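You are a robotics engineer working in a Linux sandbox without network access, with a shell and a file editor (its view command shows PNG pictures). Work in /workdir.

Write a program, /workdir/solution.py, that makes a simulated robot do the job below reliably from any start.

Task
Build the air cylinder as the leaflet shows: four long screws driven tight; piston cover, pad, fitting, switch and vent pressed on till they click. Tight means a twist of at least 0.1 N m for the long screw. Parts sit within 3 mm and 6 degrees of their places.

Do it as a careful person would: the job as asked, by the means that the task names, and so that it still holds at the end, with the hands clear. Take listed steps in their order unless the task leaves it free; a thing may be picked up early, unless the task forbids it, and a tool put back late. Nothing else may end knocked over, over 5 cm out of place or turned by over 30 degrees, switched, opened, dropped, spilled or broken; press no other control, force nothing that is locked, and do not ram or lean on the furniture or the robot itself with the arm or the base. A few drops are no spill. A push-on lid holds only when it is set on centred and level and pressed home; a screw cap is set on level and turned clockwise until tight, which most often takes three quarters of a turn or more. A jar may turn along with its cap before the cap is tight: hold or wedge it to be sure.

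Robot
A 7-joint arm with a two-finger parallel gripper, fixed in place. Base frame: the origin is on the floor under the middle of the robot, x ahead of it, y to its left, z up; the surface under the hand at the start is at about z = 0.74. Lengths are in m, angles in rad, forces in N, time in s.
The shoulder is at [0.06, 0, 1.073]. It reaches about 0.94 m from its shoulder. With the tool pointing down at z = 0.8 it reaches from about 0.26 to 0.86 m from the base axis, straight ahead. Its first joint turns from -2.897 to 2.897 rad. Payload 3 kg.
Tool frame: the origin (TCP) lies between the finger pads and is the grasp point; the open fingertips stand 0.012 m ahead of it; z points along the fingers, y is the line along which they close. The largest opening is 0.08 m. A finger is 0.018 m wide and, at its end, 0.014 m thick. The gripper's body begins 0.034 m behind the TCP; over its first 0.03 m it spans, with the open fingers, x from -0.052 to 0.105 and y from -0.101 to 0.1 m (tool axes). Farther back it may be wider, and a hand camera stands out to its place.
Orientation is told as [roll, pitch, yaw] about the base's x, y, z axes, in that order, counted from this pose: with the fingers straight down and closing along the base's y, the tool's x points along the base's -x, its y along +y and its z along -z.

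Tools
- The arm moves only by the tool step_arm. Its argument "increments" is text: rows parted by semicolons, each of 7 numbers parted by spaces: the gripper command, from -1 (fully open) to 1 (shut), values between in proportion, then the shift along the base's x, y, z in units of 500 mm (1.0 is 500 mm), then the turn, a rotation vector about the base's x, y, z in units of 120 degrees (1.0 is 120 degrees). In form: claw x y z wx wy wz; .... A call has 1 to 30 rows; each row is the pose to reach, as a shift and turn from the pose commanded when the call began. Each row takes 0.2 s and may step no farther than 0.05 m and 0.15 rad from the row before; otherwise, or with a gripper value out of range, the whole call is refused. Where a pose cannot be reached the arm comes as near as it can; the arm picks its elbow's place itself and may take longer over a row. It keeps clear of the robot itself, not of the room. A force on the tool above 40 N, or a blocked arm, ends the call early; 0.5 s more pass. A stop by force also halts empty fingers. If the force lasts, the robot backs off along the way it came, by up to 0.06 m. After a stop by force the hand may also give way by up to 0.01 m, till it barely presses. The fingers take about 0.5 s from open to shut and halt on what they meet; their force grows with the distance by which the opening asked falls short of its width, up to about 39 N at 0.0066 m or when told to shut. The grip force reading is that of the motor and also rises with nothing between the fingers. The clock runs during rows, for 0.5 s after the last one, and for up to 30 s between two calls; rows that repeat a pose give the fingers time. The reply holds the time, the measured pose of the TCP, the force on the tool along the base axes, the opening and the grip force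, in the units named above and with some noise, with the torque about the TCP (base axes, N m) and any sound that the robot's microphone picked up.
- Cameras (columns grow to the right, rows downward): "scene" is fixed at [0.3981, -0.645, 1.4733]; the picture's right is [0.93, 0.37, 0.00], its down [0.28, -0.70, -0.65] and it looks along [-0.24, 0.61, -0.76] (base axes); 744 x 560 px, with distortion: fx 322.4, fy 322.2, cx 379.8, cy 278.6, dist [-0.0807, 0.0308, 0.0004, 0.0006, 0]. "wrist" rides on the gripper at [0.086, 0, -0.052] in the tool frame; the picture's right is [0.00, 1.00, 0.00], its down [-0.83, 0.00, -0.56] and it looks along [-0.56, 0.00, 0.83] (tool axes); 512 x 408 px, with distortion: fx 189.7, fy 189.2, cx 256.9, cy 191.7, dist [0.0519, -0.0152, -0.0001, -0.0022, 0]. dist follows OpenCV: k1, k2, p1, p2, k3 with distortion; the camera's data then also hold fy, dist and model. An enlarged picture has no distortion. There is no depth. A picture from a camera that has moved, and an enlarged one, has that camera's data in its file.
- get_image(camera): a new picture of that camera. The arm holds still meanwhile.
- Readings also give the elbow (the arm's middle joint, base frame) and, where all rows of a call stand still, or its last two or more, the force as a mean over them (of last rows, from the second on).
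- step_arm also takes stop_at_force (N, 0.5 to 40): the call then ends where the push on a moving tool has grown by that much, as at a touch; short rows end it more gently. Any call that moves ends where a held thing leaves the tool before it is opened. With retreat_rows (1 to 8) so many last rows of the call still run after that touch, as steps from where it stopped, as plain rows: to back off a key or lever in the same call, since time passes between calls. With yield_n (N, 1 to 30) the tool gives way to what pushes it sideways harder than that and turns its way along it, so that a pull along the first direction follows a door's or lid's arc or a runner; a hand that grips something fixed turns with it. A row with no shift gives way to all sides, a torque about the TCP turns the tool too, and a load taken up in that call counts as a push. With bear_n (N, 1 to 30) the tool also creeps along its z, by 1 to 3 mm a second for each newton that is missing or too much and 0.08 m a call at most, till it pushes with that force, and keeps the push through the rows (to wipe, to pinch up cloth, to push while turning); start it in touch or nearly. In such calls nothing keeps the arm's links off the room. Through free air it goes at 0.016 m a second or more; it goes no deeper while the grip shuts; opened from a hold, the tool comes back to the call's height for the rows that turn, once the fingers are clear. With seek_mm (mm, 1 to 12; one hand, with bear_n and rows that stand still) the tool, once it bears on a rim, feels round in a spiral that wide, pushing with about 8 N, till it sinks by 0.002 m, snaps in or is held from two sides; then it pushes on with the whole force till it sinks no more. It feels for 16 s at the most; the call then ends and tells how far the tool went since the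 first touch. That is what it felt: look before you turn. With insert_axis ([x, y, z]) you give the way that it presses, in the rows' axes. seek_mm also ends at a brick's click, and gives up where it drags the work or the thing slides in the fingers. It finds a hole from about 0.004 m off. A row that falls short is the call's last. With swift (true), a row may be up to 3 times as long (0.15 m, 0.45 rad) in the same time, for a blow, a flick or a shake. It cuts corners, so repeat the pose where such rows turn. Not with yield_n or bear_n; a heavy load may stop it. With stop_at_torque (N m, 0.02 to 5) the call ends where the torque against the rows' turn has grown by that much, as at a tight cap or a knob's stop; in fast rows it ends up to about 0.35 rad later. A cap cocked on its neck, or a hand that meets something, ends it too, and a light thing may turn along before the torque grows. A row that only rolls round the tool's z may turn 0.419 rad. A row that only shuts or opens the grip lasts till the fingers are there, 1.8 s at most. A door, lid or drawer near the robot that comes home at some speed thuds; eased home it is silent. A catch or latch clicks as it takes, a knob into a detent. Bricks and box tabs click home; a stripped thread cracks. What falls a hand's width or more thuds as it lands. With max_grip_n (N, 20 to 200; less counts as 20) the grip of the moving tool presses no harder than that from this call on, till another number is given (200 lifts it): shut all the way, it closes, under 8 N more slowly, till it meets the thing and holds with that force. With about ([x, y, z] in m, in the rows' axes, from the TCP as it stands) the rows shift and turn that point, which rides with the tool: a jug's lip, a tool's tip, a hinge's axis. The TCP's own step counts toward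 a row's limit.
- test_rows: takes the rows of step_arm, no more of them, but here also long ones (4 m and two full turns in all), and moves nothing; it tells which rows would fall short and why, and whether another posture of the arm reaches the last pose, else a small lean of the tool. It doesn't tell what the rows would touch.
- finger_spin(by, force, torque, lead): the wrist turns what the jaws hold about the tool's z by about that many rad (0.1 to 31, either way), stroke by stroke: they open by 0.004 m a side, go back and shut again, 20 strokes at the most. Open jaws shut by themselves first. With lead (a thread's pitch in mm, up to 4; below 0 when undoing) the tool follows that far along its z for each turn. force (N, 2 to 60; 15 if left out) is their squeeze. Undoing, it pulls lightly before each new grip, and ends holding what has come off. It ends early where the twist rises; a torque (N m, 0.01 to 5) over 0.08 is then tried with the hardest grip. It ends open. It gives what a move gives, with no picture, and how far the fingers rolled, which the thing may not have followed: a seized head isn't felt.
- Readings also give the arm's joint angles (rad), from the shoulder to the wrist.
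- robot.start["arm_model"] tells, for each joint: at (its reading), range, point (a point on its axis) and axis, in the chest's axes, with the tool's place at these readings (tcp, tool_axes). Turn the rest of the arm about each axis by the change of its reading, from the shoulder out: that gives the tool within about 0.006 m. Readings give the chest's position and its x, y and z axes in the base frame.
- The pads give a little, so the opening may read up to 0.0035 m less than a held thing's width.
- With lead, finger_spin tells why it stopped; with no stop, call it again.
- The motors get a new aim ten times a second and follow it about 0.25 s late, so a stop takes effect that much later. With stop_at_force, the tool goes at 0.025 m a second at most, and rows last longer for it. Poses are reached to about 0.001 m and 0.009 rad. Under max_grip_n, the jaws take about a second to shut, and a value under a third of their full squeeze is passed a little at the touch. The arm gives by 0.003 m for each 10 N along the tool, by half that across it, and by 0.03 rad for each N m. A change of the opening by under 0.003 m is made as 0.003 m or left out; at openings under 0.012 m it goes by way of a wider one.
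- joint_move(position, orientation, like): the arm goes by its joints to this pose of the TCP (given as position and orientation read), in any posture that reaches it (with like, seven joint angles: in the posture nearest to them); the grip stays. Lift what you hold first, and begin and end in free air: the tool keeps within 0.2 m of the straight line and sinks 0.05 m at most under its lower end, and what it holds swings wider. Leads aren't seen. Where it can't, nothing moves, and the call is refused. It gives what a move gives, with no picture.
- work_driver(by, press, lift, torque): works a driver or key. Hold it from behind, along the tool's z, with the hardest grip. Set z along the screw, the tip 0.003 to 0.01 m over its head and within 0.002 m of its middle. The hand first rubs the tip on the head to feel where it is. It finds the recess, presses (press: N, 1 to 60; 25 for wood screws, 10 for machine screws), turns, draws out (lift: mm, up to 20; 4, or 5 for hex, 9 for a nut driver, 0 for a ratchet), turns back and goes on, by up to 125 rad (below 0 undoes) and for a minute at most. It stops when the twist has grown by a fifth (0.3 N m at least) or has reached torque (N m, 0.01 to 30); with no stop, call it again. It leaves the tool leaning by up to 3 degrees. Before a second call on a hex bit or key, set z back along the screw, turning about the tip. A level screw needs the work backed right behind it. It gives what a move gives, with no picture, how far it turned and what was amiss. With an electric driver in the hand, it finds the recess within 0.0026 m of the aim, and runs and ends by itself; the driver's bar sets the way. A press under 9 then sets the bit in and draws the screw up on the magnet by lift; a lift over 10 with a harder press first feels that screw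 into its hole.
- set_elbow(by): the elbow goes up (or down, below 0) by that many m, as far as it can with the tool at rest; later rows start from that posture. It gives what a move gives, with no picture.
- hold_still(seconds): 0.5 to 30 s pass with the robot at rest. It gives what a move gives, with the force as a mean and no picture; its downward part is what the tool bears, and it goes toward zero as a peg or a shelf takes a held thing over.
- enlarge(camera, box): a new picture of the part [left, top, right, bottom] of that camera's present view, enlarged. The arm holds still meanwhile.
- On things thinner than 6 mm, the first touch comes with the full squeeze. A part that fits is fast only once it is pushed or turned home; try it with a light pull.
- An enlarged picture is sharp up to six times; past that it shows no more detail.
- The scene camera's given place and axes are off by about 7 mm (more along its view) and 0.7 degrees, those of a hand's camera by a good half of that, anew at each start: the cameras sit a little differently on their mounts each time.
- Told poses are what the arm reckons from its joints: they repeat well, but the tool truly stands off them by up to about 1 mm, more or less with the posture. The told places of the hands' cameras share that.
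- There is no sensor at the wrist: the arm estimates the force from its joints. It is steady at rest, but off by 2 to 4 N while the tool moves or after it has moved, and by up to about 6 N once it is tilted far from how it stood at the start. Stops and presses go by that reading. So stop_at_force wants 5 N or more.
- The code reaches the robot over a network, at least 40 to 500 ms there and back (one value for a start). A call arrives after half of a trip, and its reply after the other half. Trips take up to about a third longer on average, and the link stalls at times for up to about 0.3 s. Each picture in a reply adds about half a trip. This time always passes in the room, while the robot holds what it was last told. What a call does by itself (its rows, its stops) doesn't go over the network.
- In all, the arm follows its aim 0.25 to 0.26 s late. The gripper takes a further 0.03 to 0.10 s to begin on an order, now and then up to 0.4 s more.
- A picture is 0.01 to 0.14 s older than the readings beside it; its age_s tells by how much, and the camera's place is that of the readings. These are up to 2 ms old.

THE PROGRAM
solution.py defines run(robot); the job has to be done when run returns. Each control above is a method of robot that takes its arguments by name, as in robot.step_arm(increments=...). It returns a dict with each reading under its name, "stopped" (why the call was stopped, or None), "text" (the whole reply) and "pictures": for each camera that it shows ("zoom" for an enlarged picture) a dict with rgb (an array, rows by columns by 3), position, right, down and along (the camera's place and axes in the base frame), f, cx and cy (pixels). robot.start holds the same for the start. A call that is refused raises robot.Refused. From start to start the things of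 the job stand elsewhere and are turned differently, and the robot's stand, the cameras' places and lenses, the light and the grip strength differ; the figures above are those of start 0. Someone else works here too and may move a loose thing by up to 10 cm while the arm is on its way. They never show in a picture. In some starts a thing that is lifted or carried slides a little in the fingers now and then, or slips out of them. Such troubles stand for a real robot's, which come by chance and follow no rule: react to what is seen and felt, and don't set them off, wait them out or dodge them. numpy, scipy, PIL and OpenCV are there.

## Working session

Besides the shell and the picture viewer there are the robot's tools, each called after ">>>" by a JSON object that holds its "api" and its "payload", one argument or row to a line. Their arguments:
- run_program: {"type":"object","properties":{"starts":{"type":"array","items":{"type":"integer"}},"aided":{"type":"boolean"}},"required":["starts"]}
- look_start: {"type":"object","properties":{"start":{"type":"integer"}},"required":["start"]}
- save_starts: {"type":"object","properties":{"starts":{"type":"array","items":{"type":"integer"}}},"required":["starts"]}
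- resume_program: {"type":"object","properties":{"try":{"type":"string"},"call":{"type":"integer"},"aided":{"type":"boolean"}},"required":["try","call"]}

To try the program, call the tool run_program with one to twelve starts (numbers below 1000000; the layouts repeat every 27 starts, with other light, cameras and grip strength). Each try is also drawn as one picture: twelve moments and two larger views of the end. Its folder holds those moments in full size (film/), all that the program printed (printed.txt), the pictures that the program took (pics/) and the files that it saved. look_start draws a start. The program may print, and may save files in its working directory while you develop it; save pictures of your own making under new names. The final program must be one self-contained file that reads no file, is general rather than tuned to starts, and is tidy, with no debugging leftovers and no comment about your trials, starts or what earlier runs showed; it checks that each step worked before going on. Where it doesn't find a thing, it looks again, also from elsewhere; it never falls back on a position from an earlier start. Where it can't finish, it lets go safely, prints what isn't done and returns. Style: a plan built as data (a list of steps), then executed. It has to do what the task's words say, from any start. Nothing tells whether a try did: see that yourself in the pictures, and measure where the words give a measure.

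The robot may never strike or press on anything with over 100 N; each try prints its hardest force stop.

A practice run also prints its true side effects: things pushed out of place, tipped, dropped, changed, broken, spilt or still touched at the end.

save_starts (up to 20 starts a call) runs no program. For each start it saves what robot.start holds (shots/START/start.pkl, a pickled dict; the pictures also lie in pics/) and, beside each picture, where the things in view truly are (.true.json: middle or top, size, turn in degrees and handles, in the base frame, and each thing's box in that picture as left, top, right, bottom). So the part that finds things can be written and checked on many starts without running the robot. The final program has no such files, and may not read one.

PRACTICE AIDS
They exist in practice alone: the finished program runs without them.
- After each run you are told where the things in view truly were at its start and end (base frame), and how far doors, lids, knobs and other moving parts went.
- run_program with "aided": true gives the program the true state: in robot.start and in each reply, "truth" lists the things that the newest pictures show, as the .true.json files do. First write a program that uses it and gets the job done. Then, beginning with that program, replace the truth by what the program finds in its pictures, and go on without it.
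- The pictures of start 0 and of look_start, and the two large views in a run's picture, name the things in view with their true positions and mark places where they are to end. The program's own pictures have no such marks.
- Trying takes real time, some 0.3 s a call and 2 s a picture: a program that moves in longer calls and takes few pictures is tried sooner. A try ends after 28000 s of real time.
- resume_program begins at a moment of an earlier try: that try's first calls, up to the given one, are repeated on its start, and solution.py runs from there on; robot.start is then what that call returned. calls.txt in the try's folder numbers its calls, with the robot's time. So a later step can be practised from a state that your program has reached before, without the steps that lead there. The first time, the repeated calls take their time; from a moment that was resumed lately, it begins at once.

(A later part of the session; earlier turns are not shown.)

```bash
cd /workdir; cat dev/src/40_sight* dev/src/45_finding*
```

```text
# ---------------------------------------------------------------- pictures

# Mean and spread of each paint, as colours_of gives them, less the colour of the bench.
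PAINTS = {
    "bench": ((0.0, 0.0, -0.1), (0.04, 0.04, 0.55)),
    "wood": ((0.38, -0.5, 0.0), (0.07, 0.11, 0.55)),
    "paper": ((0.19, -0.2, 0.25), (0.05, 0.06, 0.5)),
    "grey": ((0.13, -0.13, -0.05), (0.045, 0.045, 0.5)),
    "steel": ((0.16, -0.15, 0.05), (0.06, 0.06, 0.5)),
    "white": ((0.18, -0.19, 0.4), (0.05, 0.05, 0.3)),
    "black": ((0.11, -0.09, -1.05), (0.1, 0.1, 0.38)),
    "blue": ((-0.2, 0.32, -0.25), (0.14, 0.11, 0.4)),
    "brown": ((0.28, -0.18, -0.45), (0.08, 0.07, 0.3)),
    "yellow": ((0.3, -0.85, 0.15), (0.1, 0.25, 0.4)),
    "brass": ((0.31, -0.65, -0.05), (0.1, 0.26, 0.6)),
    "ochre": ((0.39, -0.56, -0.4), (0.1, 0.22, 0.3)),
    "green": ((-0.3, -0.45, -0.1), (0.14, 0.18, 0.4)),
    "red": ((0.85, -0.38, -0.5), (0.25, 0.14, 0.5)),
    "scarlet": ((1.13, -0.25, -0.7), (0.17, 0.08, 0.5)),
    "lemon": ((0.44, -1.4, 0.0), (0.1, 0.3, 0.5)),
    "orange": ((0.68, -0.62, -0.2), (0.18, 0.15, 0.4)),
}


def colours_of(rgb):
    """Redness, blueness and brightness, as logarithms."""
    r, g, b = cv2.split(np.log(cv2.GaussianBlur(rgb.astype(np.float32), (0, 0), 0.7) + 8))
    return np.dstack([r - g, b - g, g])


def bench_colour(rgb):
    colours = colours_of(rgb)
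    blue = colours[..., 1] - colours[..., 0]
    return np.median(colours[blue > np.percentile(blue, 85) - 0.12], 0)


class View:
    """An undistorted wrist picture, with the poses of the camera that took it and of the tool."""

    def __init__(self, picture, camera, tool, opening, bench):
        self.rgb = np.asarray(picture["rgb"])
        self.f, self.centre = picture["f"], np.array([picture["cx"], picture["cy"]]) - 0.5
        self.size = np.array(self.rgb.shape[1::-1])
        self.camera, self.tool, self.bench = camera, tool, bench
        self.hand = Thing(hand_kind(round(opening / MM)), tool)
        self.tones = np.log(self.rgb.astype(np.float32) + 16)
        self.ridge_maps, self.paint_maps = {}, {}

    def project(self, points):
        """Pixels of points in the camera's frame."""
        return self.centre + self.f * points[..., :2] / np.maximum(points[..., 2:], 1e-3)

    def pixels(self, points):
        return self.project(apply(inverse(self.camera), points))

    def within(self, pixels, margin=0):
        return ((pixels >= margin) & (pixels <= self.size - 1 - margin)).all(-1)

    def shows(self, points, screens=()):
        """Which points are in the picture and not behind the hand or the screening things."""
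        seen = self.within(self.pixels(points), 4)
        for thing in [self.hand, *screens]:
            seen[seen] = ~thing.hides(points[seen], self.camera[:3, 3])
        return seen

    @cached_property
    def clear(self):
        """1 where the hand leaves the picture free, else 0."""
        grid = np.stack(np.meshgrid(*(np.arange(0, n, 4) for n in self.size)), -1)
        rays = np.dstack([(grid - self.centre) / self.f, np.ones(grid.shape[:2])]).reshape(-1, 3)
        hidden = self.hand.hides(apply(self.camera, rays), self.camera[:3, 3]).reshape(grid.shape[:2])
        return cv2.resize(cv2.erode(1 - hidden.astype(np.float32), np.ones((3, 3))), tuple(self.size))

    def beside(self, things):
        """The same view, in which what the things account for counts as not seen."""
        view = copy(self)
        view.clear = self.clear.copy()
        for thing in things:
            points = apply(inverse(self.camera), thing.skin)
            for paint in np.unique(thing.kind.shape.paints):
                pixels = self.project(points[(thing.kind.shape.paints == paint) & (points[:, 2] > 0.02)])
                if self.within(pixels).any():
                    outline = cv2.fillConvexPoly(0 * self.clear, cv2.convexHull(pixels.round().astype(np.int32)), 1)
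                    matching = np.minimum(1, 2 * self.likeness(paint)) * cv2.dilate(outline, np.ones((3, 3)))
                    view.clear *= 1 - cv2.dilate(matching, np.ones((3, 3)))
        return view

    def likeness(self, paint):
        """How like a paint each pixel is, from 0 to 1."""
        if paint not in self.paint_maps:
            mean, spread = np.array(PAINTS[paint], np.float32)
            unlike = (((colours_of(self.rgb) - self.bench - mean) / spread) ** 2).sum(2)
            self.paint_maps[paint] = (1 / (1 + (unlike / 4) ** 2)).astype(np.float32)
        return self.paint_maps[paint]

    def ridges(self, blur):
        """Edge strength (0 to 1) as a vector at twice the angle of the edge's normal."""
        if blur not in self.ridge_maps:
            soft = cv2.GaussianBlur(self.tones, (0, 0), max(1.0, blur / 2))
            gx, gy = (cv2.Sobel(soft, cv2.CV_32F, 1 - k, k, scale=max(1.0, blur / 2) / 8) for k in (0, 1))
            xx, yy, xy = (gx * gx).mean(2), (gy * gy).mean(2), (gx * gy).mean(2)
            floor = max(0.02 ** 2, 6 * float(np.median(xx + yy)))
            ridge = np.dstack([xx - yy, 2 * xy]) / (xx + yy + floor)[..., None]
            self.ridge_maps[blur] = cv2.GaussianBlur(ridge, (0, 0), blur / 2)
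        return self.ridge_maps[blur]


def sample(image, pixels):
    """The image's values at an array of pixels, whose last axis is (column, row)."""
    return cv2.remap(image, pixels.astype(np.float32), None, cv2.INTER_LINEAR, borderMode=cv2.BORDER_REPLICATE)


@dataclass
class Sighting:
    """A shape in a view: place(x) is its pose for the unknowns x; screens are things that may hide it."""
    view: View
    shape: Shape
    place: object
    screens: list = field(default_factory=list)

    def edges(self, x, count):
        """Visible edge points: their pixels, normals and motion with the unknowns."""
        t, view = self.place(x), self.view
        eye = apply(inverse(t), view.camera[:3, 3])
        step = max(self.shape.radius / count, 2.5 * length(eye - self.shape.centre) / view.f)
        points, ways = self.shape.edges(eye, step)
        seen = view.shows(apply(t, points), self.screens)
        points, ways = points[seen], ways[seen]
        pixels = view.pixels(apply(t, points))
        along = unit(view.pixels(apply(t, points + ways * 1e-4)) - pixels)
        motion = np.stack([(view.pixels(apply(self.place(x + 1e-5 * d), points)) - pixels) / 1e-5
                           for d in np.eye(len(x))], -1)
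        return pixels, along[:, ::-1] * [1, -1], motion


def search_edges(sightings, x, spread, rng):
    """The unknowns near x at which most model edges lie on picture edges: a
    random search that narrows down, on ever sharper pictures."""
    edges = [s.edges(x, 10) for s in sightings]
    motion = np.concatenate([m for _, _, m in edges]) * spread
    if len(motion) < 10:
        return x
    reach = np.sqrt((motion ** 2).sum((1, 2)).mean())
    tries = rng.normal(size=(1500, len(x)))
    scatter = np.minimum(1, 1 / (np.sqrt((motion ** 2).sum(1).mean(0)) + 1e-9))
    for blur in [b for b in (12, 8, 5, 3, 2) if b <= max(reach / 3, 2)][-4:] + [2]:
        score = np.zeros(len(tries))
        for sighting, (pixels, normal, moves) in zip(sightings, edges):
            if len(pixels):
                ridge = sample(sighting.view.ridges(blur), pixels + np.tensordot(tries * spread, moves, (1, 2)))
                double = np.stack([normal[:, 0] ** 2 - normal[:, 1] ** 2, 2 * normal[:, 0] * normal[:, 1]], 1)
                score += ridge.reshape(len(tries), -1) @ double.ravel()
        score = score / len(motion) - 0.004 * (tries ** 2).sum(1)
        best = tries[np.argsort(-score)[:40]]
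        jitter = rng.normal(size=(600, len(x))) * np.minimum(0.6, scatter * blur * 0.6)
        tries = np.vstack([best, best[(rng.random(600) ** 2 * 40).astype(int)] + jitter])
    return x + best[0] * spread


def nearest_edges(view, pixels, normal, width):
    """For each point: how far along its normal the likeliest picture edge lies, and its weight."""
    steps = np.arange(-np.ceil(2.5 * width) - 2, np.ceil(2.5 * width) + 2.1, 0.5)
    across = pixels[:, None] + steps[:, None] * normal[:, None]
    along = normal[:, None, ::-1] * [1, -1]
    profile = sum(sample(view.tones, across + k * along) for k in (-1.5, -0.5, 0.5, 1.5)) / 4
    slope = np.sqrt(((profile[:, 3:] - profile[:, :-3]) ** 2).mean(2)) / 1.5
    slope = (slope[:, 1:] + slope[:, :-1]) / 2
    before, here, after = slope[:, :-2], slope[:, 1:-1], slope[:, 2:]
    offset = steps[3:-3] + 0.25 * (before - after) / np.minimum(before - 2 * here + after, -1e-9)
    strength = np.where((here > before) & (here >= after), here ** 2 / (here ** 2 + 0.025 ** 2), 0)
    pick = (np.arange(len(pixels)), (strength * np.exp(-0.5 * (offset / width) ** 2)).argmax(1))
    return np.where(strength[pick] > 0, offset[pick], 0), strength[pick]


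def fit_edges(sightings, spread, search=True):
    """Finds the unknowns (0 +- spread) that lay the shapes' edges on the pictures'.
    Returns them with the share of the model's edges that the pictures bear out."""
    spread = np.asarray(spread, float)
    x = np.zeros(len(spread))
    if search:
        x = search_edges(sightings, x, spread, np.random.default_rng(0))
    support = 0.0
    for width in (2.5, 2.0, 1.5, 1.2, 1.0):
        rows, offsets, weights = [], [], []
        for sighting in sightings:
            pixels, normal, motion = sighting.edges(x, 25)
            if len(pixels):
                offset, weight = nearest_edges(sighting.view, pixels, normal, width)
                rows.append((motion * normal[..., None]).sum(1) * spread)
                offsets.append(offset)
                weights.append(weight)
        if not rows:
            return x, 0.0
        rows, offsets, weights = np.vstack(rows), np.concatenate(offsets), np.concatenate(weights)
        step = np.zeros(len(x))
        for _ in range(4):
            trust = weights / (1 + ((offsets - rows @ step) / width) ** 2) ** 2
            gain = rows.T * trust * 0.1
            step = np.linalg.solve(gain @ rows + np.eye(len(x)), gain @ offsets - x / spread)
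        x = x + step * spread
        support = float(trust.sum() / (len(trust) + 8))
    return x, support


def measure(thing, views, spread, screens=(), pivot=None):
    """The thing where the views show it, within a spread (shift and turn) of where it is
    thought to be; and the share of its edges that they bear out."""
    pivot = thing.centre if pivot is None else pivot
    sightings = [Sighting(view, thing.kind.shape, lambda x: nudged(thing.pose, x, pivot),
                          in_line(screens, thing, view)) for view in views]
    x, support = fit_edges(sightings, spread)
    return Thing(thing.kind, nudged(thing.pose, x, pivot)), support


def in_line(things, target, view):
    """Those of the things that may stand between a view's camera and the target."""
    way = unit(target.centre - view.camera[:3, 3])
    return [thing for thing in things if length(np.cross(thing.centre - target.centre, way))
            < thing.kind.shape.radius + target.kind.shape.radius + 10 * MM]



# ---------------------------------------------------------------- finding things by their paints

@lru_cache
def probes(kind):
    """Points on a kind's skin, by paint, and points just off it, where its paints should not show."""
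    shape, rng = kind.shape, np.random.default_rng(0)
    gap, count = 6 * MM + 0.015 * shape.radius, int(120 + 2e4 * shape.radius ** 2)
    on = {str(paint): rng.permutation(shape.skin[shape.paints == paint])[:count] for paint in np.unique(shape.paints)}
    corners = np.vstack([shape.edges(shape.centre + way, 2 * MM)[0] for way in [*np.eye(3), *-np.eye(3)]])
    around = corners[rng.integers(len(corners), size=4000)] + gap * unit(rng.normal(size=(4000, 3)))
    return on, around[shape.distance(around) > 0.7 * gap][:count + 150]


def paint_score(on, around, weights=None):
    """High only where each paint shows on the thing and none of them around it."""
    return np.sqrt(np.exp(np.average(np.log(np.array(on) + 0.03), 0, weights)) * np.maximum(1 - around, 0))


class PaintTest:
    """Tells how well the colours in some views bear out poses near that of a thing."""

    def __init__(self, thing, views, screens):
        on, around = probes(thing.kind)
        self.groups = [([paint], []) for paint in on] + [(list(on), [])]
        for view in views:
            eye, near = view.camera[:3, 3], in_line(screens, thing, view)
            for (_, group), points in zip(self.groups, [*on.values(), around]):
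                far = apply(thing.pose, points)
                if points is around:
                    far = eye + (far - eye) * (eye[2] - BENCH_Z) / np.maximum(eye[2] - far[:, 2:], 0.02)
                seen = ~thing.hides(far, eye) & view.shows(far, near)
                if seen.any():
                    group.append((view, points[seen]))

    def scores(self, poses):
        means = []
        for paints, group in self.groups:
            total, count = np.zeros(len(poses)), 8
            for view, points in group:
                seen = inverse(view.camera) @ np.array(poses)
                pixels = view.project(points @ seen[:, :3, :3].transpose(0, 2, 1) + seen[:, None, :3, 3])
                weight = sample(view.clear, pixels)
                total += (weight * np.max([sample(view.likeness(paint), pixels) for paint in paints], 0)).sum(1)
                count = count + 0.7 * weight.sum(1) + 0.3 * len(points)
            means.append(total / count)
        weights = [min(20, 0.1 + sum(len(points) for _, points in group)) for _, group in self.groups[:-1]]
        return paint_score(means[:-1], means[-1], weights)


def slide_to_fit(thing, views, screens):
    """The thing slid and turned on the bench till its paints fit best."""
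    rng, radius = np.random.default_rng(0), thing.kind.shape.radius
    scale = 2 * MM + 0.12 * radius
    while scale > 0.7 * MM:
        moves = rng.normal(size=(120, 6)) * scale * np.array([1, 1, 0, 0, 0, 1 / radius])
        poses = [thing.pose] + [nudged(thing.pose, move, thing.centre) for move in moves]
        thing = Thing(thing.kind, poses[PaintTest(thing, views, screens).scores(poses).argmax()])
        scale *= 0.65
    return thing


class Sweep:
    """The paints in some views, laid on level grids about a pose on the bench."""
    CELL, LEVEL = 2.5 * MM, 6 * MM

    def __init__(self, views, middle, reach, known=()):
        self.views, self.known, self.layers = [view.beside(known) for view in views], known, {}
        self.count = np.ceil(2 * np.array(reach) / self.CELL).astype(int)
        self.corner = middle @ pose([-reach[0], -reach[1], 0])

    def layer(self, paint, level):
        """The mean likeness to a paint over the views; for paint None, how many views there are."""
        if (paint, level) not in self.layers:
            total = 0
            for view in self.views:
                t = inverse(view.camera) @ shifted(self.corner, UP * level * self.LEVEL)
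                lens = np.array([[view.f, 0, view.centre[0]], [0, view.f, view.centre[1]], [0, 0, 1]])
                image = view.clear * (view.likeness(paint) if paint else 1)
                total = total + cv2.warpPerspective(image, lens @ (t[:3, [0, 1, 3]] * [self.CELL, self.CELL, 1]),
                                                    tuple(self.count), flags=cv2.INTER_LINEAR | cv2.WARP_INVERSE_MAP)
            self.layers[paint, level] = (total + 0.01) / (self.layer(None, level) + 0.1) if paint else total
        return self.layers[paint, level]

    @cached_property
    def bench(self):
        """1 on the grid within the bench's outline and a little beyond, else 0."""
        blue = cv2.morphologyEx((self.layer("bench", 0) > 0.4).astype(np.uint8), cv2.MORPH_OPEN, np.ones((5, 5)))
        outlines = cv2.findContours(blue, cv2.RETR_EXTERNAL, cv2.CHAIN_APPROX_SIMPLE)[0]
        large = [outline for outline in outlines if cv2.contourArea(outline) > 0.002 / self.CELL ** 2]
        within = cv2.fillConvexPoly(0 * blue, cv2.convexHull(np.vstack(large)), 1) if large else 0 * blue
        return cv2.dilate(within, np.ones((7, 7)))

    def on_bench(self, point):
        column, row = np.clip(apply(inverse(self.corner), point)[:2] / self.CELL, 0, self.count - 1).astype(int)
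        return self.bench[row, column] > 0

    def mean_over(self, paints, points, stride):
        """For each place on the grid: the paints' mean likeness at points that are counted from it."""
        nx, ny = self.count
        total = np.zeros((ny, nx), np.float32)[::stride, ::stride].copy()
        for x, y, level in np.round(points / [self.CELL, self.CELL, self.LEVEL]).astype(int):
            for paint in paints:
                part = self.layer(paint, level)[max(y, y % stride)::stride, max(x, x % stride)::stride]
                room = total[max(0, -(y // stride)):, max(0, -(x // stride)):]
                rows, columns = np.minimum(part.shape, room.shape)
                room[:rows, :columns] += part[:rows, :columns]
        return total / max(len(points), 1)

    def guesses(self, kind):
        """The places where a thing of a kind may be, by its paints alone; the likeliest first."""
        on, around = probes(kind)
        peaks = []
        for rest in kind.rests:
            rest = shifted(rest, -flat(apply(rest, kind.shape.centre)))
            ground = apply(rest, around)
            ground = ground[(ground[:, 2] > 0) & ~Thing(kind, rest).hides(ground - UP, UP * 9)]
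            groups = [([paint], apply(rest, points[:60 // len(on)])) for paint, points in on.items()]
            groups.append((list(on), ground[:30]))
            extent = np.linalg.norm(apply(rest, kind.shape.skin)[:, :2], axis=1).max()
            stride = max(1, round(extent / 12 / self.CELL))
            margin = 1 + 2 * int(max(0, extent - 0.1) / self.CELL)
            within = cv2.erode(self.bench, np.ones((margin, margin)))[::stride, ::stride]
            folds = kind.folds if rest[2, 2] > 0.9 else 1
            for yaw in np.arange(0, 2 * np.pi / folds, np.clip(8 * MM / extent, 0.1, 0.3)) if folds else [0]:
                spin = pose(rot=turn(UP * yaw))
                means = [self.mean_over(paints, apply(spin, points), stride) for paints, points in groups]
                score = paint_score(means[:-1], means[-1]) * within
                tops = (score >= cv2.dilate(score, np.ones((7, 7)))) & (score > 0.35)
                peaks += [(score[row, column], np.array([column, row, 0]) * stride * self.CELL, spin @ rest)
                          for row, column in np.argwhere(tops)]
        peaks.sort(key=lambda peak: -peak[0])
        return (Thing(kind, self.corner @ shifted(rest, place)) for _, place, rest in peaks[:1500])

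    def spots(self, kinds, count):
        """Where on the bench the paints of the kinds show most, apart from the known things."""
        paints = {paint for kind in kinds for paint in probes(kind)[0]}
        showing = np.max([self.layer(paint, 1) for paint in paints], 0) * cv2.erode(self.bench, np.ones((15, 15)))
        showing = cv2.GaussianBlur(showing, (0, 0), 2.5)
        for _ in range(count):
            _, most, _, cell = cv2.minMaxLoc(showing)
            if most > 0.2:
                yield apply(self.corner, np.r_[cell, 0] * self.CELL)
            cv2.circle(showing, cell, int(0.07 / self.CELL), 0, -1)


def alike(a, b):
    """Whether two poses of a thing lie so near that fitting leads from one to the other."""
    axis = 0 if a.kind.folds else 2
    agree = a.pose[:3, axis] @ b.pose[:3, axis]
    return (length(a.centre - b.centre) < 6 * MM + 0.5 * a.kind.shape.radius
            and (abs(agree) if a.kind.folds == 2 else agree) > 0.8)


def clash(a, b):
    """Whether two things would take up the same room."""
    if length(a.centre - b.centre) > a.kind.shape.radius + b.kind.shape.radius:
        return False
    a, b = sorted([a, b], key=lambda thing: thing.kind.shape.radius)
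    return (b.distance(a.skin[::3]) < 0).mean() > 0.3


def resting_spread(kind, shift):
    return [shift, shift, kind.rise, kind.lean, kind.lean, min(0.15, 1.5 * shift / kind.shape.radius)]


def verified(thing, views, spread, screens):
    """A thing measured in some views, as (score, thing): how well edges and paints bear it out."""
    thing, support = measure(thing, views, spread, screens)
    return support * PaintTest(thing, views, screens).scores([thing.pose])[0], thing


def findings(kind, sweep, count=3):
    """The likeliest places of things of a kind beside the known ones, each as (score, thing)."""
    guesses, known = [], sweep.known
    for guess in sweep.guesses(kind):
        if not any(alike(guess, other) for other in guesses) and not any(clash(guess, other) for other in known):
            guesses.append(guess)
            if len(guesses) == 3 * count:
                break
    slid = []
    for guess in guesses:
        views = [view for view in sweep.views if view.shows(guess.skin[::7]).mean() > 0.15]
        guess = slide_to_fit(guess, views, known)
        if views and sweep.on_bench(guess.centre):
            slid.append((PaintTest(guess, views, known).scores([guess.pose])[0], guess, views))
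    found = []
    for _, guess, views in sorted(slid, key=lambda entry: -entry[0])[:count]:
        found.append(verified(guess, views, resting_spread(kind, 2.5 * MM), known))
    return sorted(found, key=lambda finding: -finding[0])


def identify(kinds, views, middle, reach, known, least):
    """The things of the listed kinds that the views show beside the known ones, within a reach
    of a pose. Where two kinds fit the same spot, the better fit takes it."""
    wanted, found = list(kinds), []
    for _ in range(2):
        sweep = Sweep(views, middle, reach, known + found)
        options = [finding for kind in dict.fromkeys(wanted) for finding in findings(kind, sweep, 2 + wanted.count(kind))]
        for score, thing in sorted(options, key=lambda option: -option[0]):
            if score > least and thing.kind in wanted and not any(clash(thing, other) for other in known + found):
                wanted.remove(thing.kind)
                found.append(thing)
                thing.score = score
    return found


def contents(rack, views):
    """The things that belong to a piece of furniture, the way round that fits the views."""
    ways = [[Thing(kind, rack.pose @ spin @ place) for kind, place in FURNITURE[rack.kind]]
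            for spin in rack.kind.likenesses()]
    return max(ways, key=lambda things: sum(PaintTest(thing, views, [rack]).scores([thing.pose])[0] for thing in things))
```

```bash
cd /workdir; cat dev/src/50_arm* dev/src/60_room* dev/src/70_survey*
```

```text
# ---------------------------------------------------------------- the arm

class Chain:
    """The arm's kinematics."""

    def __init__(self, start):
        model = start["arm_model"]
        chest = pose(start["chest position"], np.array(start["chest axes"]).T)
        self.at = np.array(model["at"])
        self.low, self.high = np.array(model["range"]).T + [[0.04], [-0.04]]
        self.low[3] = 0.55
        self.points = apply(chest, model["point"])
        self.axes = unit(np.array(model["axis"]) @ chest[:3, :3].T)
        self.tool = chest @ pose(model["tcp"], Rotation.from_matrix(np.array(model["tool_axes"]).T).as_matrix())
        self.shoulder = self.points[0]

    def forward(self, q):
        """The tool's pose, and each joint's point and axis."""
        rot, shift = np.eye(3), np.zeros(3)
        points, axes = np.empty((7, 3)), np.empty((7, 3))
        for k in range(7):
            points[k], axes[k] = rot @ self.points[k] + shift, rot @ self.axes[k]
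            rot = rot @ turn(self.axes[k] * (q[k] - self.at[k]))
            shift = points[k] - rot @ self.points[k]
        return pose(shift, rot) @ self.tool, points, axes

    def balls(self, q):
        """Balls that hold the wrist and the forearm: their centres and radii."""
        _, points, axes = self.forward(q)
        wrist, fore, side, motor = points[4], axes[4], axes[5], points[6] - 0.107 * axes[6]
        balls = [(motor, 0.052), (motor - 0.04 * axes[6], 0.052), ((motor + wrist) / 2, 0.055), (wrist, 0.062),
                 (wrist + 0.07 * side, 0.062), (wrist + 0.08 * side - 0.08 * fore, 0.05),
                 (wrist + 0.06 * side - 0.16 * fore, 0.05), (wrist - 0.25 * fore, 0.075), (points[3], 0.1)]
        return np.array([centre for centre, _ in balls]), np.array([radius for _, radius in balls])

    def strain(self, q):
        """How awkward a posture is: joints near their ends, the elbow or wrist swung out."""
        share = (2 * q - self.low - self.high) / (self.high - self.low)
        return (share ** 8).sum(-1) + 0.15 * q[..., 2] ** 2 + 0.03 * q[..., 4] ** 2

    def solve(self, goal, q, relax=False):
        """The posture near q with the tool at goal, or None. With relax it eases the strain, too."""
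        q = np.array(q, float)
        for k in range(50):
            tool, points, axes = self.forward(q)
            error = np.r_[goal[:3, 3] - tool[:3, 3], 0.3 * rotvec_of(goal[:3, :3] @ tool[:3, :3].T)]
            easing = relax and k < 25
            if length(error) < 2e-4 and not easing:
                return q
            jacobian = np.hstack([np.cross(axes, tool[:3, 3] - points), 0.3 * axes]).T
            pull = -0.3 * (self.strain(q + 1e-4 * np.eye(7)) - self.strain(q)) / 1e-4 if easing else np.zeros(7)
            for _ in range(2):
                step = pull + jacobian.T @ np.linalg.solve(jacobian @ jacobian.T + 1e-4 * np.eye(6),
                                                           error - jacobian @ pull)
                stuck = ((q <= self.low) & (step < 0)) | ((q >= self.high) & (step > 0))
                if not stuck.any():
                    break
                jacobian[:, stuck], pull[stuck] = 0, 0
            q = np.clip(q + step / max(1, np.abs(step).max() / 0.4), self.low, self.high)
        return None

    def postures(self, goal):
        """Postures with the tool at goal, the easiest first."""
        if length(goal[:3, 3] - 0.21 * goal[:3, 2] - self.shoulder) > 0.81:
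            return []
        found = []
        for roll in (0.0,) if goal[2, 2] < -0.9 else (0.0, -1.4, 1.4):
            seed = np.array([heading(goal[:3, 3] - 0.2 * goal[:3, 2] - self.shoulder), 0.3, 0, 1.9, roll, 1.0, 0])
            tool = self.forward(seed)[0]
            across = tool[:3, :3].T @ turn_between(goal[:3, 2], tool[:3, 2]) @ goal[:3, 0]
            middle = (self.low[6] + self.high[6]) / 2
            seed[6] = np.clip(middle + wrap(heading(across) - middle), self.low[6], self.high[6])
            q = self.solve(goal, seed, relax=True)
            if q is not None and all(length(q - other) > 0.3 for other in found):
                found.append(q)
        return sorted(found, key=self.strain)


class Arm:
    """Moves the tool and keeps the latest readings."""

    def __init__(self, robot):
        self.robot = robot
        self.chain = Chain(robot.start)
        self.claw = -1.0
        self.offset = np.zeros(3)
        self.read(robot.start)

    def read(self, reply):
        rot = Rotation.from_euler("xyz", reply["orientation"]).as_matrix() @ TOOL_DOWN
        self.tool = pose(reply["position"] - self.offset, rot)
        self.joints = np.array(reply["joint angles"])
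        self.opening = reply["gripper_width"]
        self.force = np.array(reply["ft_force"])
        self.stopped = reply.get("stopped")
        self.text = reply.get("text", "")
        self.heard = str(reply.get("heard", ""))

    def rows(self, steps, **options):
        """One call of step_arm; the steps are shifts and turns from the pose at its start."""
        scaled = np.array(steps) / np.repeat([0.5, 120 * DEG], 3)
        text = "; ".join(" ".join(f"{value:.6f}" for value in [self.claw, *row]) for row in scaled)
        self.read(self.robot.step_arm(increments=text, **options))

    def move(self, *goals, speed=0.23, **options):
        """Goes straight from goal to goal. Returns whether it got there without a stop."""
        path = [self.tool]
        for goal in goals:
            start = path[-1]
            count = max(length(goal[:3, 3] - start[:3, 3]) / (0.2 * speed),
                        length(rotvec_of(goal[:3, :3] @ start[:3, :3].T)) / 0.13)
            path += [blend(start, goal, share) for share in np.linspace(0, 1, int(count) + 2)[1:]]
        for first in range(1, len(path), 30):
            self.rows([np.r_[t[:3, 3] - self.tool[:3, 3], rotvec_of(t[:3, :3] @ self.tool[:3, :3].T)]
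                       for t in path[first:first + 30]], **options)
            if self.stopped:
                return False
        return True

    def swing(self, goal, joints):
        """Goes to a pose by the joints or, if the robot refuses that, by rows along the same way."""
        angles = Rotation.from_matrix(goal[:3, :3] @ TOOL_DOWN).as_euler("xyz")
        try:
            self.read(self.robot.joint_move(position=goal[:3, 3].tolist(), orientation=angles.tolist(),
                                            like=joints.tolist()))
        except self.robot.Refused:
            self.move(*[self.chain.forward(q)[0] for q in np.linspace(self.joints, joints, 6)[1:]])
        return not self.stopped

    def aim_fingers(self, opening):
        """Sets the opening that the fingers take with the next move."""
        self.claw = 1 - 2 * min(opening, WIDE_OPEN) / WIDE_OPEN

    def fingers(self, opening):
        self.aim_fingers(opening)
        self.rows([np.zeros(6)])


def told_pose(picture):
    axes = np.stack([picture["right"], picture["down"], picture["along"]], 1)
    return pose(picture["position"], Rotation.from_matrix(axes).as_matrix())


class Camera:
    """The wrist camera."""
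    PITCH = 34.16 * DEG
    AXES = turn(-EY * PITCH) @ turn(UP * np.pi / 2)

    def __init__(self, arm):
        self.arm = arm
        self.lens = arm.robot.start["pictures"]["wrist"]
        self.told_mount = pose(apply(inverse(arm.tool), self.lens["position"]), self.AXES)
        self.error = pose()         # where the camera truly is, seen from where it is told to be
        self.bench = None
        self.pairs = []             # readings of the tool, each with the camera's told pose

    @property
    def mount(self):
        return self.told_mount @ self.error

    def box(self, points):
        """The part of the picture that holds the points."""
        lens = self.lens
        size = np.array(lens["rgb"].shape[1::-1])
        seen = apply(inverse(self.arm.tool @ self.mount), points)
        rays = np.clip(seen[:, :2] / np.maximum(seen[:, 2:], 1e-3), -1.3, 1.3)
        matrix = np.array([[lens["f"], 0, lens["cx"]], [0, lens.get("fy", lens["f"]), lens["cy"]], [0, 0, 1]])
        pixels = cv2.projectPoints(np.c_[rays, np.ones(len(rays))], np.zeros(3), np.zeros(3), matrix,
                                   np.array(lens.get("dist", np.zeros(5)), float))[0][:, 0]
        low, high = np.clip([pixels.min(0), pixels.max(0)], 0, size)
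        half = size / 2 * np.clip(((high - low) / size).max(), 1 / 6, 1)
        middle = np.clip((low + high) / 2, half, size - half)
        return [int(round(value)) for value in [*(middle - half), *(middle + half)]]

    def look(self, points, margin=10 * MM):
        """An enlarged view of the points and a margin about them."""
        points = np.vstack([np.atleast_2d(points) + margin * way for way in [*np.eye(3), *-np.eye(3)]])
        picture = self.arm.robot.enlarge(camera="wrist", box=self.box(points))["pictures"]["zoom"]
        told = told_pose(picture)
        self.pairs.append((self.arm.tool, told))
        if self.bench is None:
            self.bench = bench_colour(picture["rgb"])
        return View(picture, told @ self.error, told @ inverse(self.told_mount), self.arm.opening, self.bench)

    def facing(self, place, target, yaw):
        """The tool's pose at which the camera stands at a place and sees the target clear of the fingers."""
        rot = turn_between(-UP, target - place) @ tool_axes(yaw, self.PITCH - 14 * DEG)
        return pose(place - rot @ self.mount[:3, 3], rot)

    def calibrate(self, sightings):
        """Finds how the camera truly sits from several (view, fixture as measured in it). Returns the fixture."""
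        points = FIXTURE.shape.skin[::40]
        first = sightings[0][1]

        def misfit(x):
            error, fixture = nudged(pose(), x[:6]), nudged(first.pose, x[6:])
            gaps = [view.project(apply(inverse(view.camera @ error) @ fixture, points))
                    - view.pixels(apply(seen.pose, points)) for view, seen in sightings]
            level = np.r_[(fixture[2, 3] - BENCH_Z) / MM, fixture[:2, 2] / 0.002]
            return np.r_[np.ravel(gaps) * 2 / len(points) ** 0.5, x[:3] / (6 * MM), x[3:6] / 0.008, level]

        x = least_squares(misfit, np.zeros(12), x_scale=MM).x
        self.error = nudged(pose(), x[:6])
        self.match_readings()
        return Thing(FIXTURE, nudged(first.pose, x[6:]))

    def match_readings(self):
        """Tells the camera's place on the tool from the level offset that the tool's readings have."""
        rows = np.vstack([np.c_[told[:3, :3] @ self.AXES.T, -np.eye(3)[:, :2]] for _, told in self.pairs])
        x = np.linalg.lstsq(rows, np.ravel([told[:3, 3] - tool[:3, 3] for tool, told in self.pairs]), rcond=None)[0]
        self.told_mount, self.arm.offset = pose(x[:3], self.AXES), np.r_[x[3:], 0]
        self.arm.tool = shifted(self.arm.tool, -self.arm.offset)

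# ---------------------------------------------------------------- keeping clear

@lru_cache
def hand_boxes(opening_mm):
    """The hand's boxes in the tool's frame: centres, half sizes, and which of them are fingers."""
    fingers = fingers_shape(opening_mm).solids
    boxes = [*fingers, *PALM.solids, *WRIST.solids]
    return (np.array([box.centre for box in boxes]), np.array([box.half for box in boxes]),
            np.arange(len(boxes)) < len(fingers))


def hand_lowest(tool, opening):
    """The height of the lowest corner of each of the hand's boxes."""
    centres, halves, _ = hand_boxes(round(opening / MM))
    return apply(tool, centres)[:, 2] - halves @ np.abs(tool[2, :3])


def lift_needed(tool, opening, points, margin):
    """How far above a pose the hand has to stop, as it comes straight down, to keep a margin from the
    points (its body keeps 2 mm more) and to clear the bench. Zero if it gets there."""
    centres, halves, is_finger = hand_boxes(round(opening / MM))
    lift = max(0.0, (BENCH_Z + np.where(is_finger, 1, 5) * MM - hand_lowest(tool, opening)).max() - 1e-6)
    halves = halves + margin + 2 * MM * ~is_finger[:, None]
    middles, spans = apply(tool, centres), halves @ np.abs(tool[:3, :3].T)
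    x, y, z = points[points[:, 2] > (middles - spans)[:, 2].min()].T
    box, point = np.nonzero((z > (middles - spans)[:, 2:]) & (np.abs(x - middles[:, :1]) < spans[:, :1])
                            & (np.abs(y - middles[:, 1:2]) < spans[:, 1:2]))
    local = (np.stack([x[point], y[point], z[point]], 1) - middles[box]) @ tool[:3, :3]
    enter, leave = box_crossing(local, -tool[2, :3], halves[box])
    return leave[leave > enter].max(initial=lift)


def tops(points, cell=3 * MM):
    """Of the points that stand one above the other, the highest."""
    points = points[np.argsort(-points[:, 2])]
    return points[np.unique(np.round(points[:, :2] / cell) @ [1, 10000], return_index=True)[1]]


def arm_room(chain, joints, points):
    """How far the wrist and the forearm stay from the bench and the points."""
    centres, radii = chain.balls(joints)
    room = (centres[:, 2] - radii).min() - BENCH_Z
    gaps = points[points[:, 2] > BENCH_Z + room - 0.05, None] - centres
    gaps[..., 2] = np.minimum(gaps[..., 2], 0)
    return (np.linalg.norm(gaps, axis=-1) - radii).min(initial=room)


def around(points, place, radius):
    return points[np.linalg.norm(points[:, :2] - place[:2], axis=1) < radius]


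class Pilot:
    """Takes the hand, and what it holds, from place to place above the things on the bench."""
    CRUISE = 0.2

    def __init__(self, arm, things):
        self.arm, self.chain, self.things = arm, arm.chain, things
        self.load = None            # the held thing, with its pose in the tool's frame

    def obstacles(self, *without):
        return tops(np.vstack([np.empty((0, 3))] + [thing.skin for thing in self.things if thing not in without]))

    def load_skin(self, tool):
        return apply(tool, self.load.skin[::5]) if self.load else np.empty((0, 3))

    def raised(self, tool, height):
        lowest = min(hand_lowest(tool, self.arm.opening).min(), self.load_skin(tool)[:, 2].min(initial=9))
        return shifted(tool, UP * max(0.0, BENCH_Z + height - lowest))

    def swing_is_clear(self, start, end, points):
        for joints in np.linspace(start, end, int(np.abs(end - start).max() / 0.04) + 2):
            tool = self.chain.forward(joints)[0]
            load = self.load_skin(tool)
            lowest = min(hand_lowest(tool, WIDE_OPEN).min(), load[:, 2].min(initial=9))
            near = around(points, tool[:3, 3], 0.3)
            if (lowest < BENCH_Z + self.CRUISE - 0.03 or arm_room(self.chain, joints, points) < 0.02
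                    or lift_needed(tool, self.arm.opening, near, 0.015) > 0
                    or (len(load) and len(near) and cKDTree(load).query(near)[0].min() < 0.02)):
                return False
        return True

    def legs(self, start, end):
        """The swing between two postures, cut into legs that keep near a straight line."""
        path = np.array([self.chain.forward(joints)[0][:3, 3] for joints in np.linspace(start, end, 9)])
        if (np.linalg.norm(path - np.linspace(path[0], path[-1], 9), axis=1).max() < 0.15
                and path[:, 2].min() > min(path[0, 2], path[-1, 2]) - 0.035):
            return [end]
        return self.legs(start, (start + end) / 2) + self.legs((start + end) / 2, end)

    def route(self, goal, joints):
        """The lowest clear way to a pose: where to rise to, and the postures to swing through."""
        points = self.obstacles()
        points = points[points[:, 2] > BENCH_Z + self.CRUISE - 0.06]
        start, end = self.arm.joints, joints
        for height in np.arange(self.CRUISE, 0.5, 0.025):
            higher = self.chain.solve(self.raised(self.arm.tool, height), start)
            start = start if higher is None else higher
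            higher = self.chain.solve(self.raised(goal, height), end)
            end = end if higher is None else higher
            if self.swing_is_clear(start, end, points):
                return self.chain.forward(start)[0], self.legs(start, end)
        raise Trouble("there is no clear way for the arm")

    def travel(self, goal, joints=None):
        """Up, across and straight down to a pose."""
        if joints is None:
            joints = next(iter(self.chain.postures(goal)), None)
            if joints is None:
                raise Trouble("the place is out of reach")
        top, legs = self.route(goal, joints)
        arrived = top[2, 3] < self.arm.tool[2, 3] + 3 * MM or self.arm.move(top)
        for leg in legs:
            arrived = arrived and self.arm.swing(self.chain.forward(leg)[0], leg)
        if arrived and self.arm.tool[2, 3] > goal[2, 3] + 3 * MM:
            arrived = self.arm.move(goal)
        if not arrived:
            raise Trouble(f"the arm was stopped on its way ({self.arm.stopped})")


# ---------------------------------------------------------------- surveying the bench

class Surveyor:
    """Keeps the list of things on the bench in step with what the camera shows."""

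    def __init__(self, pilot, camera):
        self.pilot, self.camera, self.things = pilot, camera, pilot.things
        self.fixture = None
        self.built = []             # the fixture and what has been put on it

    def loose(self):
        return [thing for thing in self.things if thing.kind.grips and thing not in self.built]

    def others(self, thing):
        return [other for other in self.things if other is not thing]

    def look_from(self, place, points, yaw):
        """A view of the points from a place, or from as near to it as the arm gets."""
        chain, target = self.pilot.chain, np.mean(points, 0)
        home = flat(chain.shoulder) + 0.48 * unit(flat(place - chain.shoulder)) + UP * place[2]
        for share in np.linspace(0, 1, 6):
            tool = self.camera.facing(place + share * (home - place), target, yaw)
            postures = chain.postures(tool)
            if postures and chain.strain(postures[0]) < 1.5:
                self.pilot.travel(tool, postures[0])
                return self.camera.look(points)
        raise Trouble("the camera cannot get there")

    def find_fixture(self):
        """Looks down from above, and goes on toward the side where more of the bench shows."""
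        shoulder = self.pilot.chain.shoulder
        yaw = heading(self.pilot.arm.tool[:3, 3] - shoulder)
        for stride in (0.6, 0.5, 0.4, 0.35, 0.3, 0.25):
            middle = pose(flat(shoulder) + UP * BENCH_Z, turn(UP * yaw)) @ pose([0.55, 0, 0])
            corners = apply(middle, [[x, y, 0] for x in (-0.24, 0.24) for y in (-0.36, 0.36)])
            view = self.look_from(apply(middle, [-0.02, 0, 0.52]), corners, yaw)
            sweep = Sweep([view], middle, (0.42, 0.5))
            for score, thing in findings(FIXTURE, sweep)[:1]:
                if score > 0.3 and view.shows(thing.skin).mean() > 0.6:
                    return thing
            right, left = np.array_split(sweep.layer("bench", 0), 2)
            yaw += stride if left.sum() > right.sum() else -stride
        raise Trouble("the fixture is not to be seen")

    def overviews(self, height=0.5, depth=0.0):
        """Views of the whole bench, from a row of places above it."""
        frame = self.fixture.pose
        views, row = [], np.linspace(-0.48, 0.48, 6)
        for k, x in enumerate(row if apply(inverse(frame), self.pilot.arm.tool[:3, 3])[0] < 0 else row[::-1]):
            corners = apply(frame, [[0.85 * x + dx, y, 0] for dx in (-0.3, 0.3) for y in (-0.22, 0.36)])
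            place = apply(frame, [x, depth + (0.06 if k % 2 else -0.08), height])
            views.append(self.look_from(place, corners, heading(frame[:3, 1])))
        return views

    def calibrate(self):
        """Finds the fixture and, from several sides of it, how the camera sits. Returns overviews."""
        self.fixture = self.find_fixture()
        centre, corners = self.fixture.centre, self.fixture.skin[::20]
        out = unit(flat(centre - self.pilot.chain.shoulder))
        close = [self.look_from(centre + UP * 0.31 - out * back, corners, heading(out) + yaw)
                 for back, yaw in [(0.0, 100 * DEG), (0.16, 10 * DEG), (0.02, -80 * DEG)]]
        wide = self.overviews()
        sightings = []
        for view in close + wide:
            if view.shows(self.fixture.skin).mean() > 0.9:
                seen, support = measure(self.fixture, [view], [8 * MM, 8 * MM, 5 * MM, 0.01, 0.01, 0.02])
                sightings += [(view, seen)] if support > 0.4 else []
        if len(sightings) < 3:
            raise Trouble("the fixture is not seen well enough to calibrate the camera")
        self.fixture = self.camera.calibrate(sightings)
        for view in wide:
            view.camera = view.camera @ self.camera.error
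        return wide

    def closer_views(self, spot, reach, height):
        """Two views of the bench about a spot, from its left and its right."""
        out = unit(flat(spot - self.pilot.chain.shoulder))
        frame = pose(flat(spot) + UP * BENCH_Z, turn(UP * heading(out)))
        corners = apply(frame, [[x, y, 0] for x in (-reach, reach) for y in (-reach, reach)])
        return [self.look_from(apply(frame, [0, side * 0.25 * height, height]), corners, heading(out))
                for side in (-1, 1)]

    def pick_out(self, kinds, views, middle, reach):
        """Adds the things of the listed kinds that the views show, with a closer look where
        they leave doubt. Returns the kinds that are still missing."""
        missing = list(kinds)

        def add(found):
            for thing in found:
                missing.remove(thing.kind)
                self.things.append(thing)
                self.things.extend(contents(thing, views) if thing.kind in FURNITURE else [])

        add(identify(missing, views, middle, reach, self.things, 0.32))
        for spot in Sweep(views, middle, reach, self.things).spots(missing, 3 + len(missing)) if missing else []:
            add(identify(missing, self.closer_views(spot, 0.13, 0.34), pose(spot), (0.17, 0.17), self.things, 0.22))
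            if not missing:
                break
        return missing

    def search_bench(self, kinds, views=None):
        """Searches the whole bench, from new places each time. Returns the kinds that are still missing."""
        for height, depth in [(0.5, 0.0), (0.44, 0.14), (0.44, -0.08)]:
            if kinds:
                views = views or self.overviews(height, depth)
                kinds = self.pick_out(kinds, views, self.fixture.pose @ pose([0, 0.05, 0]), (0.72, 0.36))
                views = None
        return kinds

    def search_near(self, kinds, spot):
        """Searches about a spot, and then everywhere. Returns the kinds that are still missing."""
        spot = flat(spot) + UP * BENCH_Z
        return self.search_bench(self.pick_out(kinds, self.closer_views(spot, 0.2, 0.42), pose(spot), (0.25, 0.25)))

    def survey(self):
        views = self.calibrate()
        self.things.append(self.fixture)
        self.built.append(self.fixture)
        missing = self.search_bench(list(FURNITURE), views)
        if missing:
            raise Trouble(f"the {missing[0].name} is not to be seen")
        self.search_bench(LOOSE, views)

    def confirm(self, view):
        """Brings the loose things in a view up to date. Returns whether they were all in their places."""
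        gone = []
        for thing in self.loose():
            screens = self.others(thing)
            upper = thing.skin[thing.skin[:, 2] > thing.centre[2]]
            if view.shows(upper, in_line(screens, thing, view)).mean() > 0.7:
                score, seen = verified(thing, [view], [2 * MM, 2 * MM, 0.3 * MM, 0.01, 0.01, 0.03], screens)
                NOTE("  confirm", thing.kind.name, score=score, shift=(seen.centre - thing.centre) / MM, quiet=True)
                if score < 0.1:
                    gone.append(thing)
                elif length(seen.centre - thing.centre) > 2 * MM:
                    thing.pose = seen.pose
        if gone:
            self.find_again(gone)
        return not gone

    def find_again(self, things):
        for thing in things:
            self.things.remove(thing)
        self.search_near([thing.kind for thing in things], things[0].centre)

    def at_hand(self, kind):
        """The loose things of a kind; they are searched for if none is known."""
        if not any(thing.kind is kind for thing in self.loose()) and self.search_bench([kind]):
            raise Trouble(f"the {kind.name} is not to be seen")
        return [thing for thing in self.loose() if thing.kind is kind]
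```

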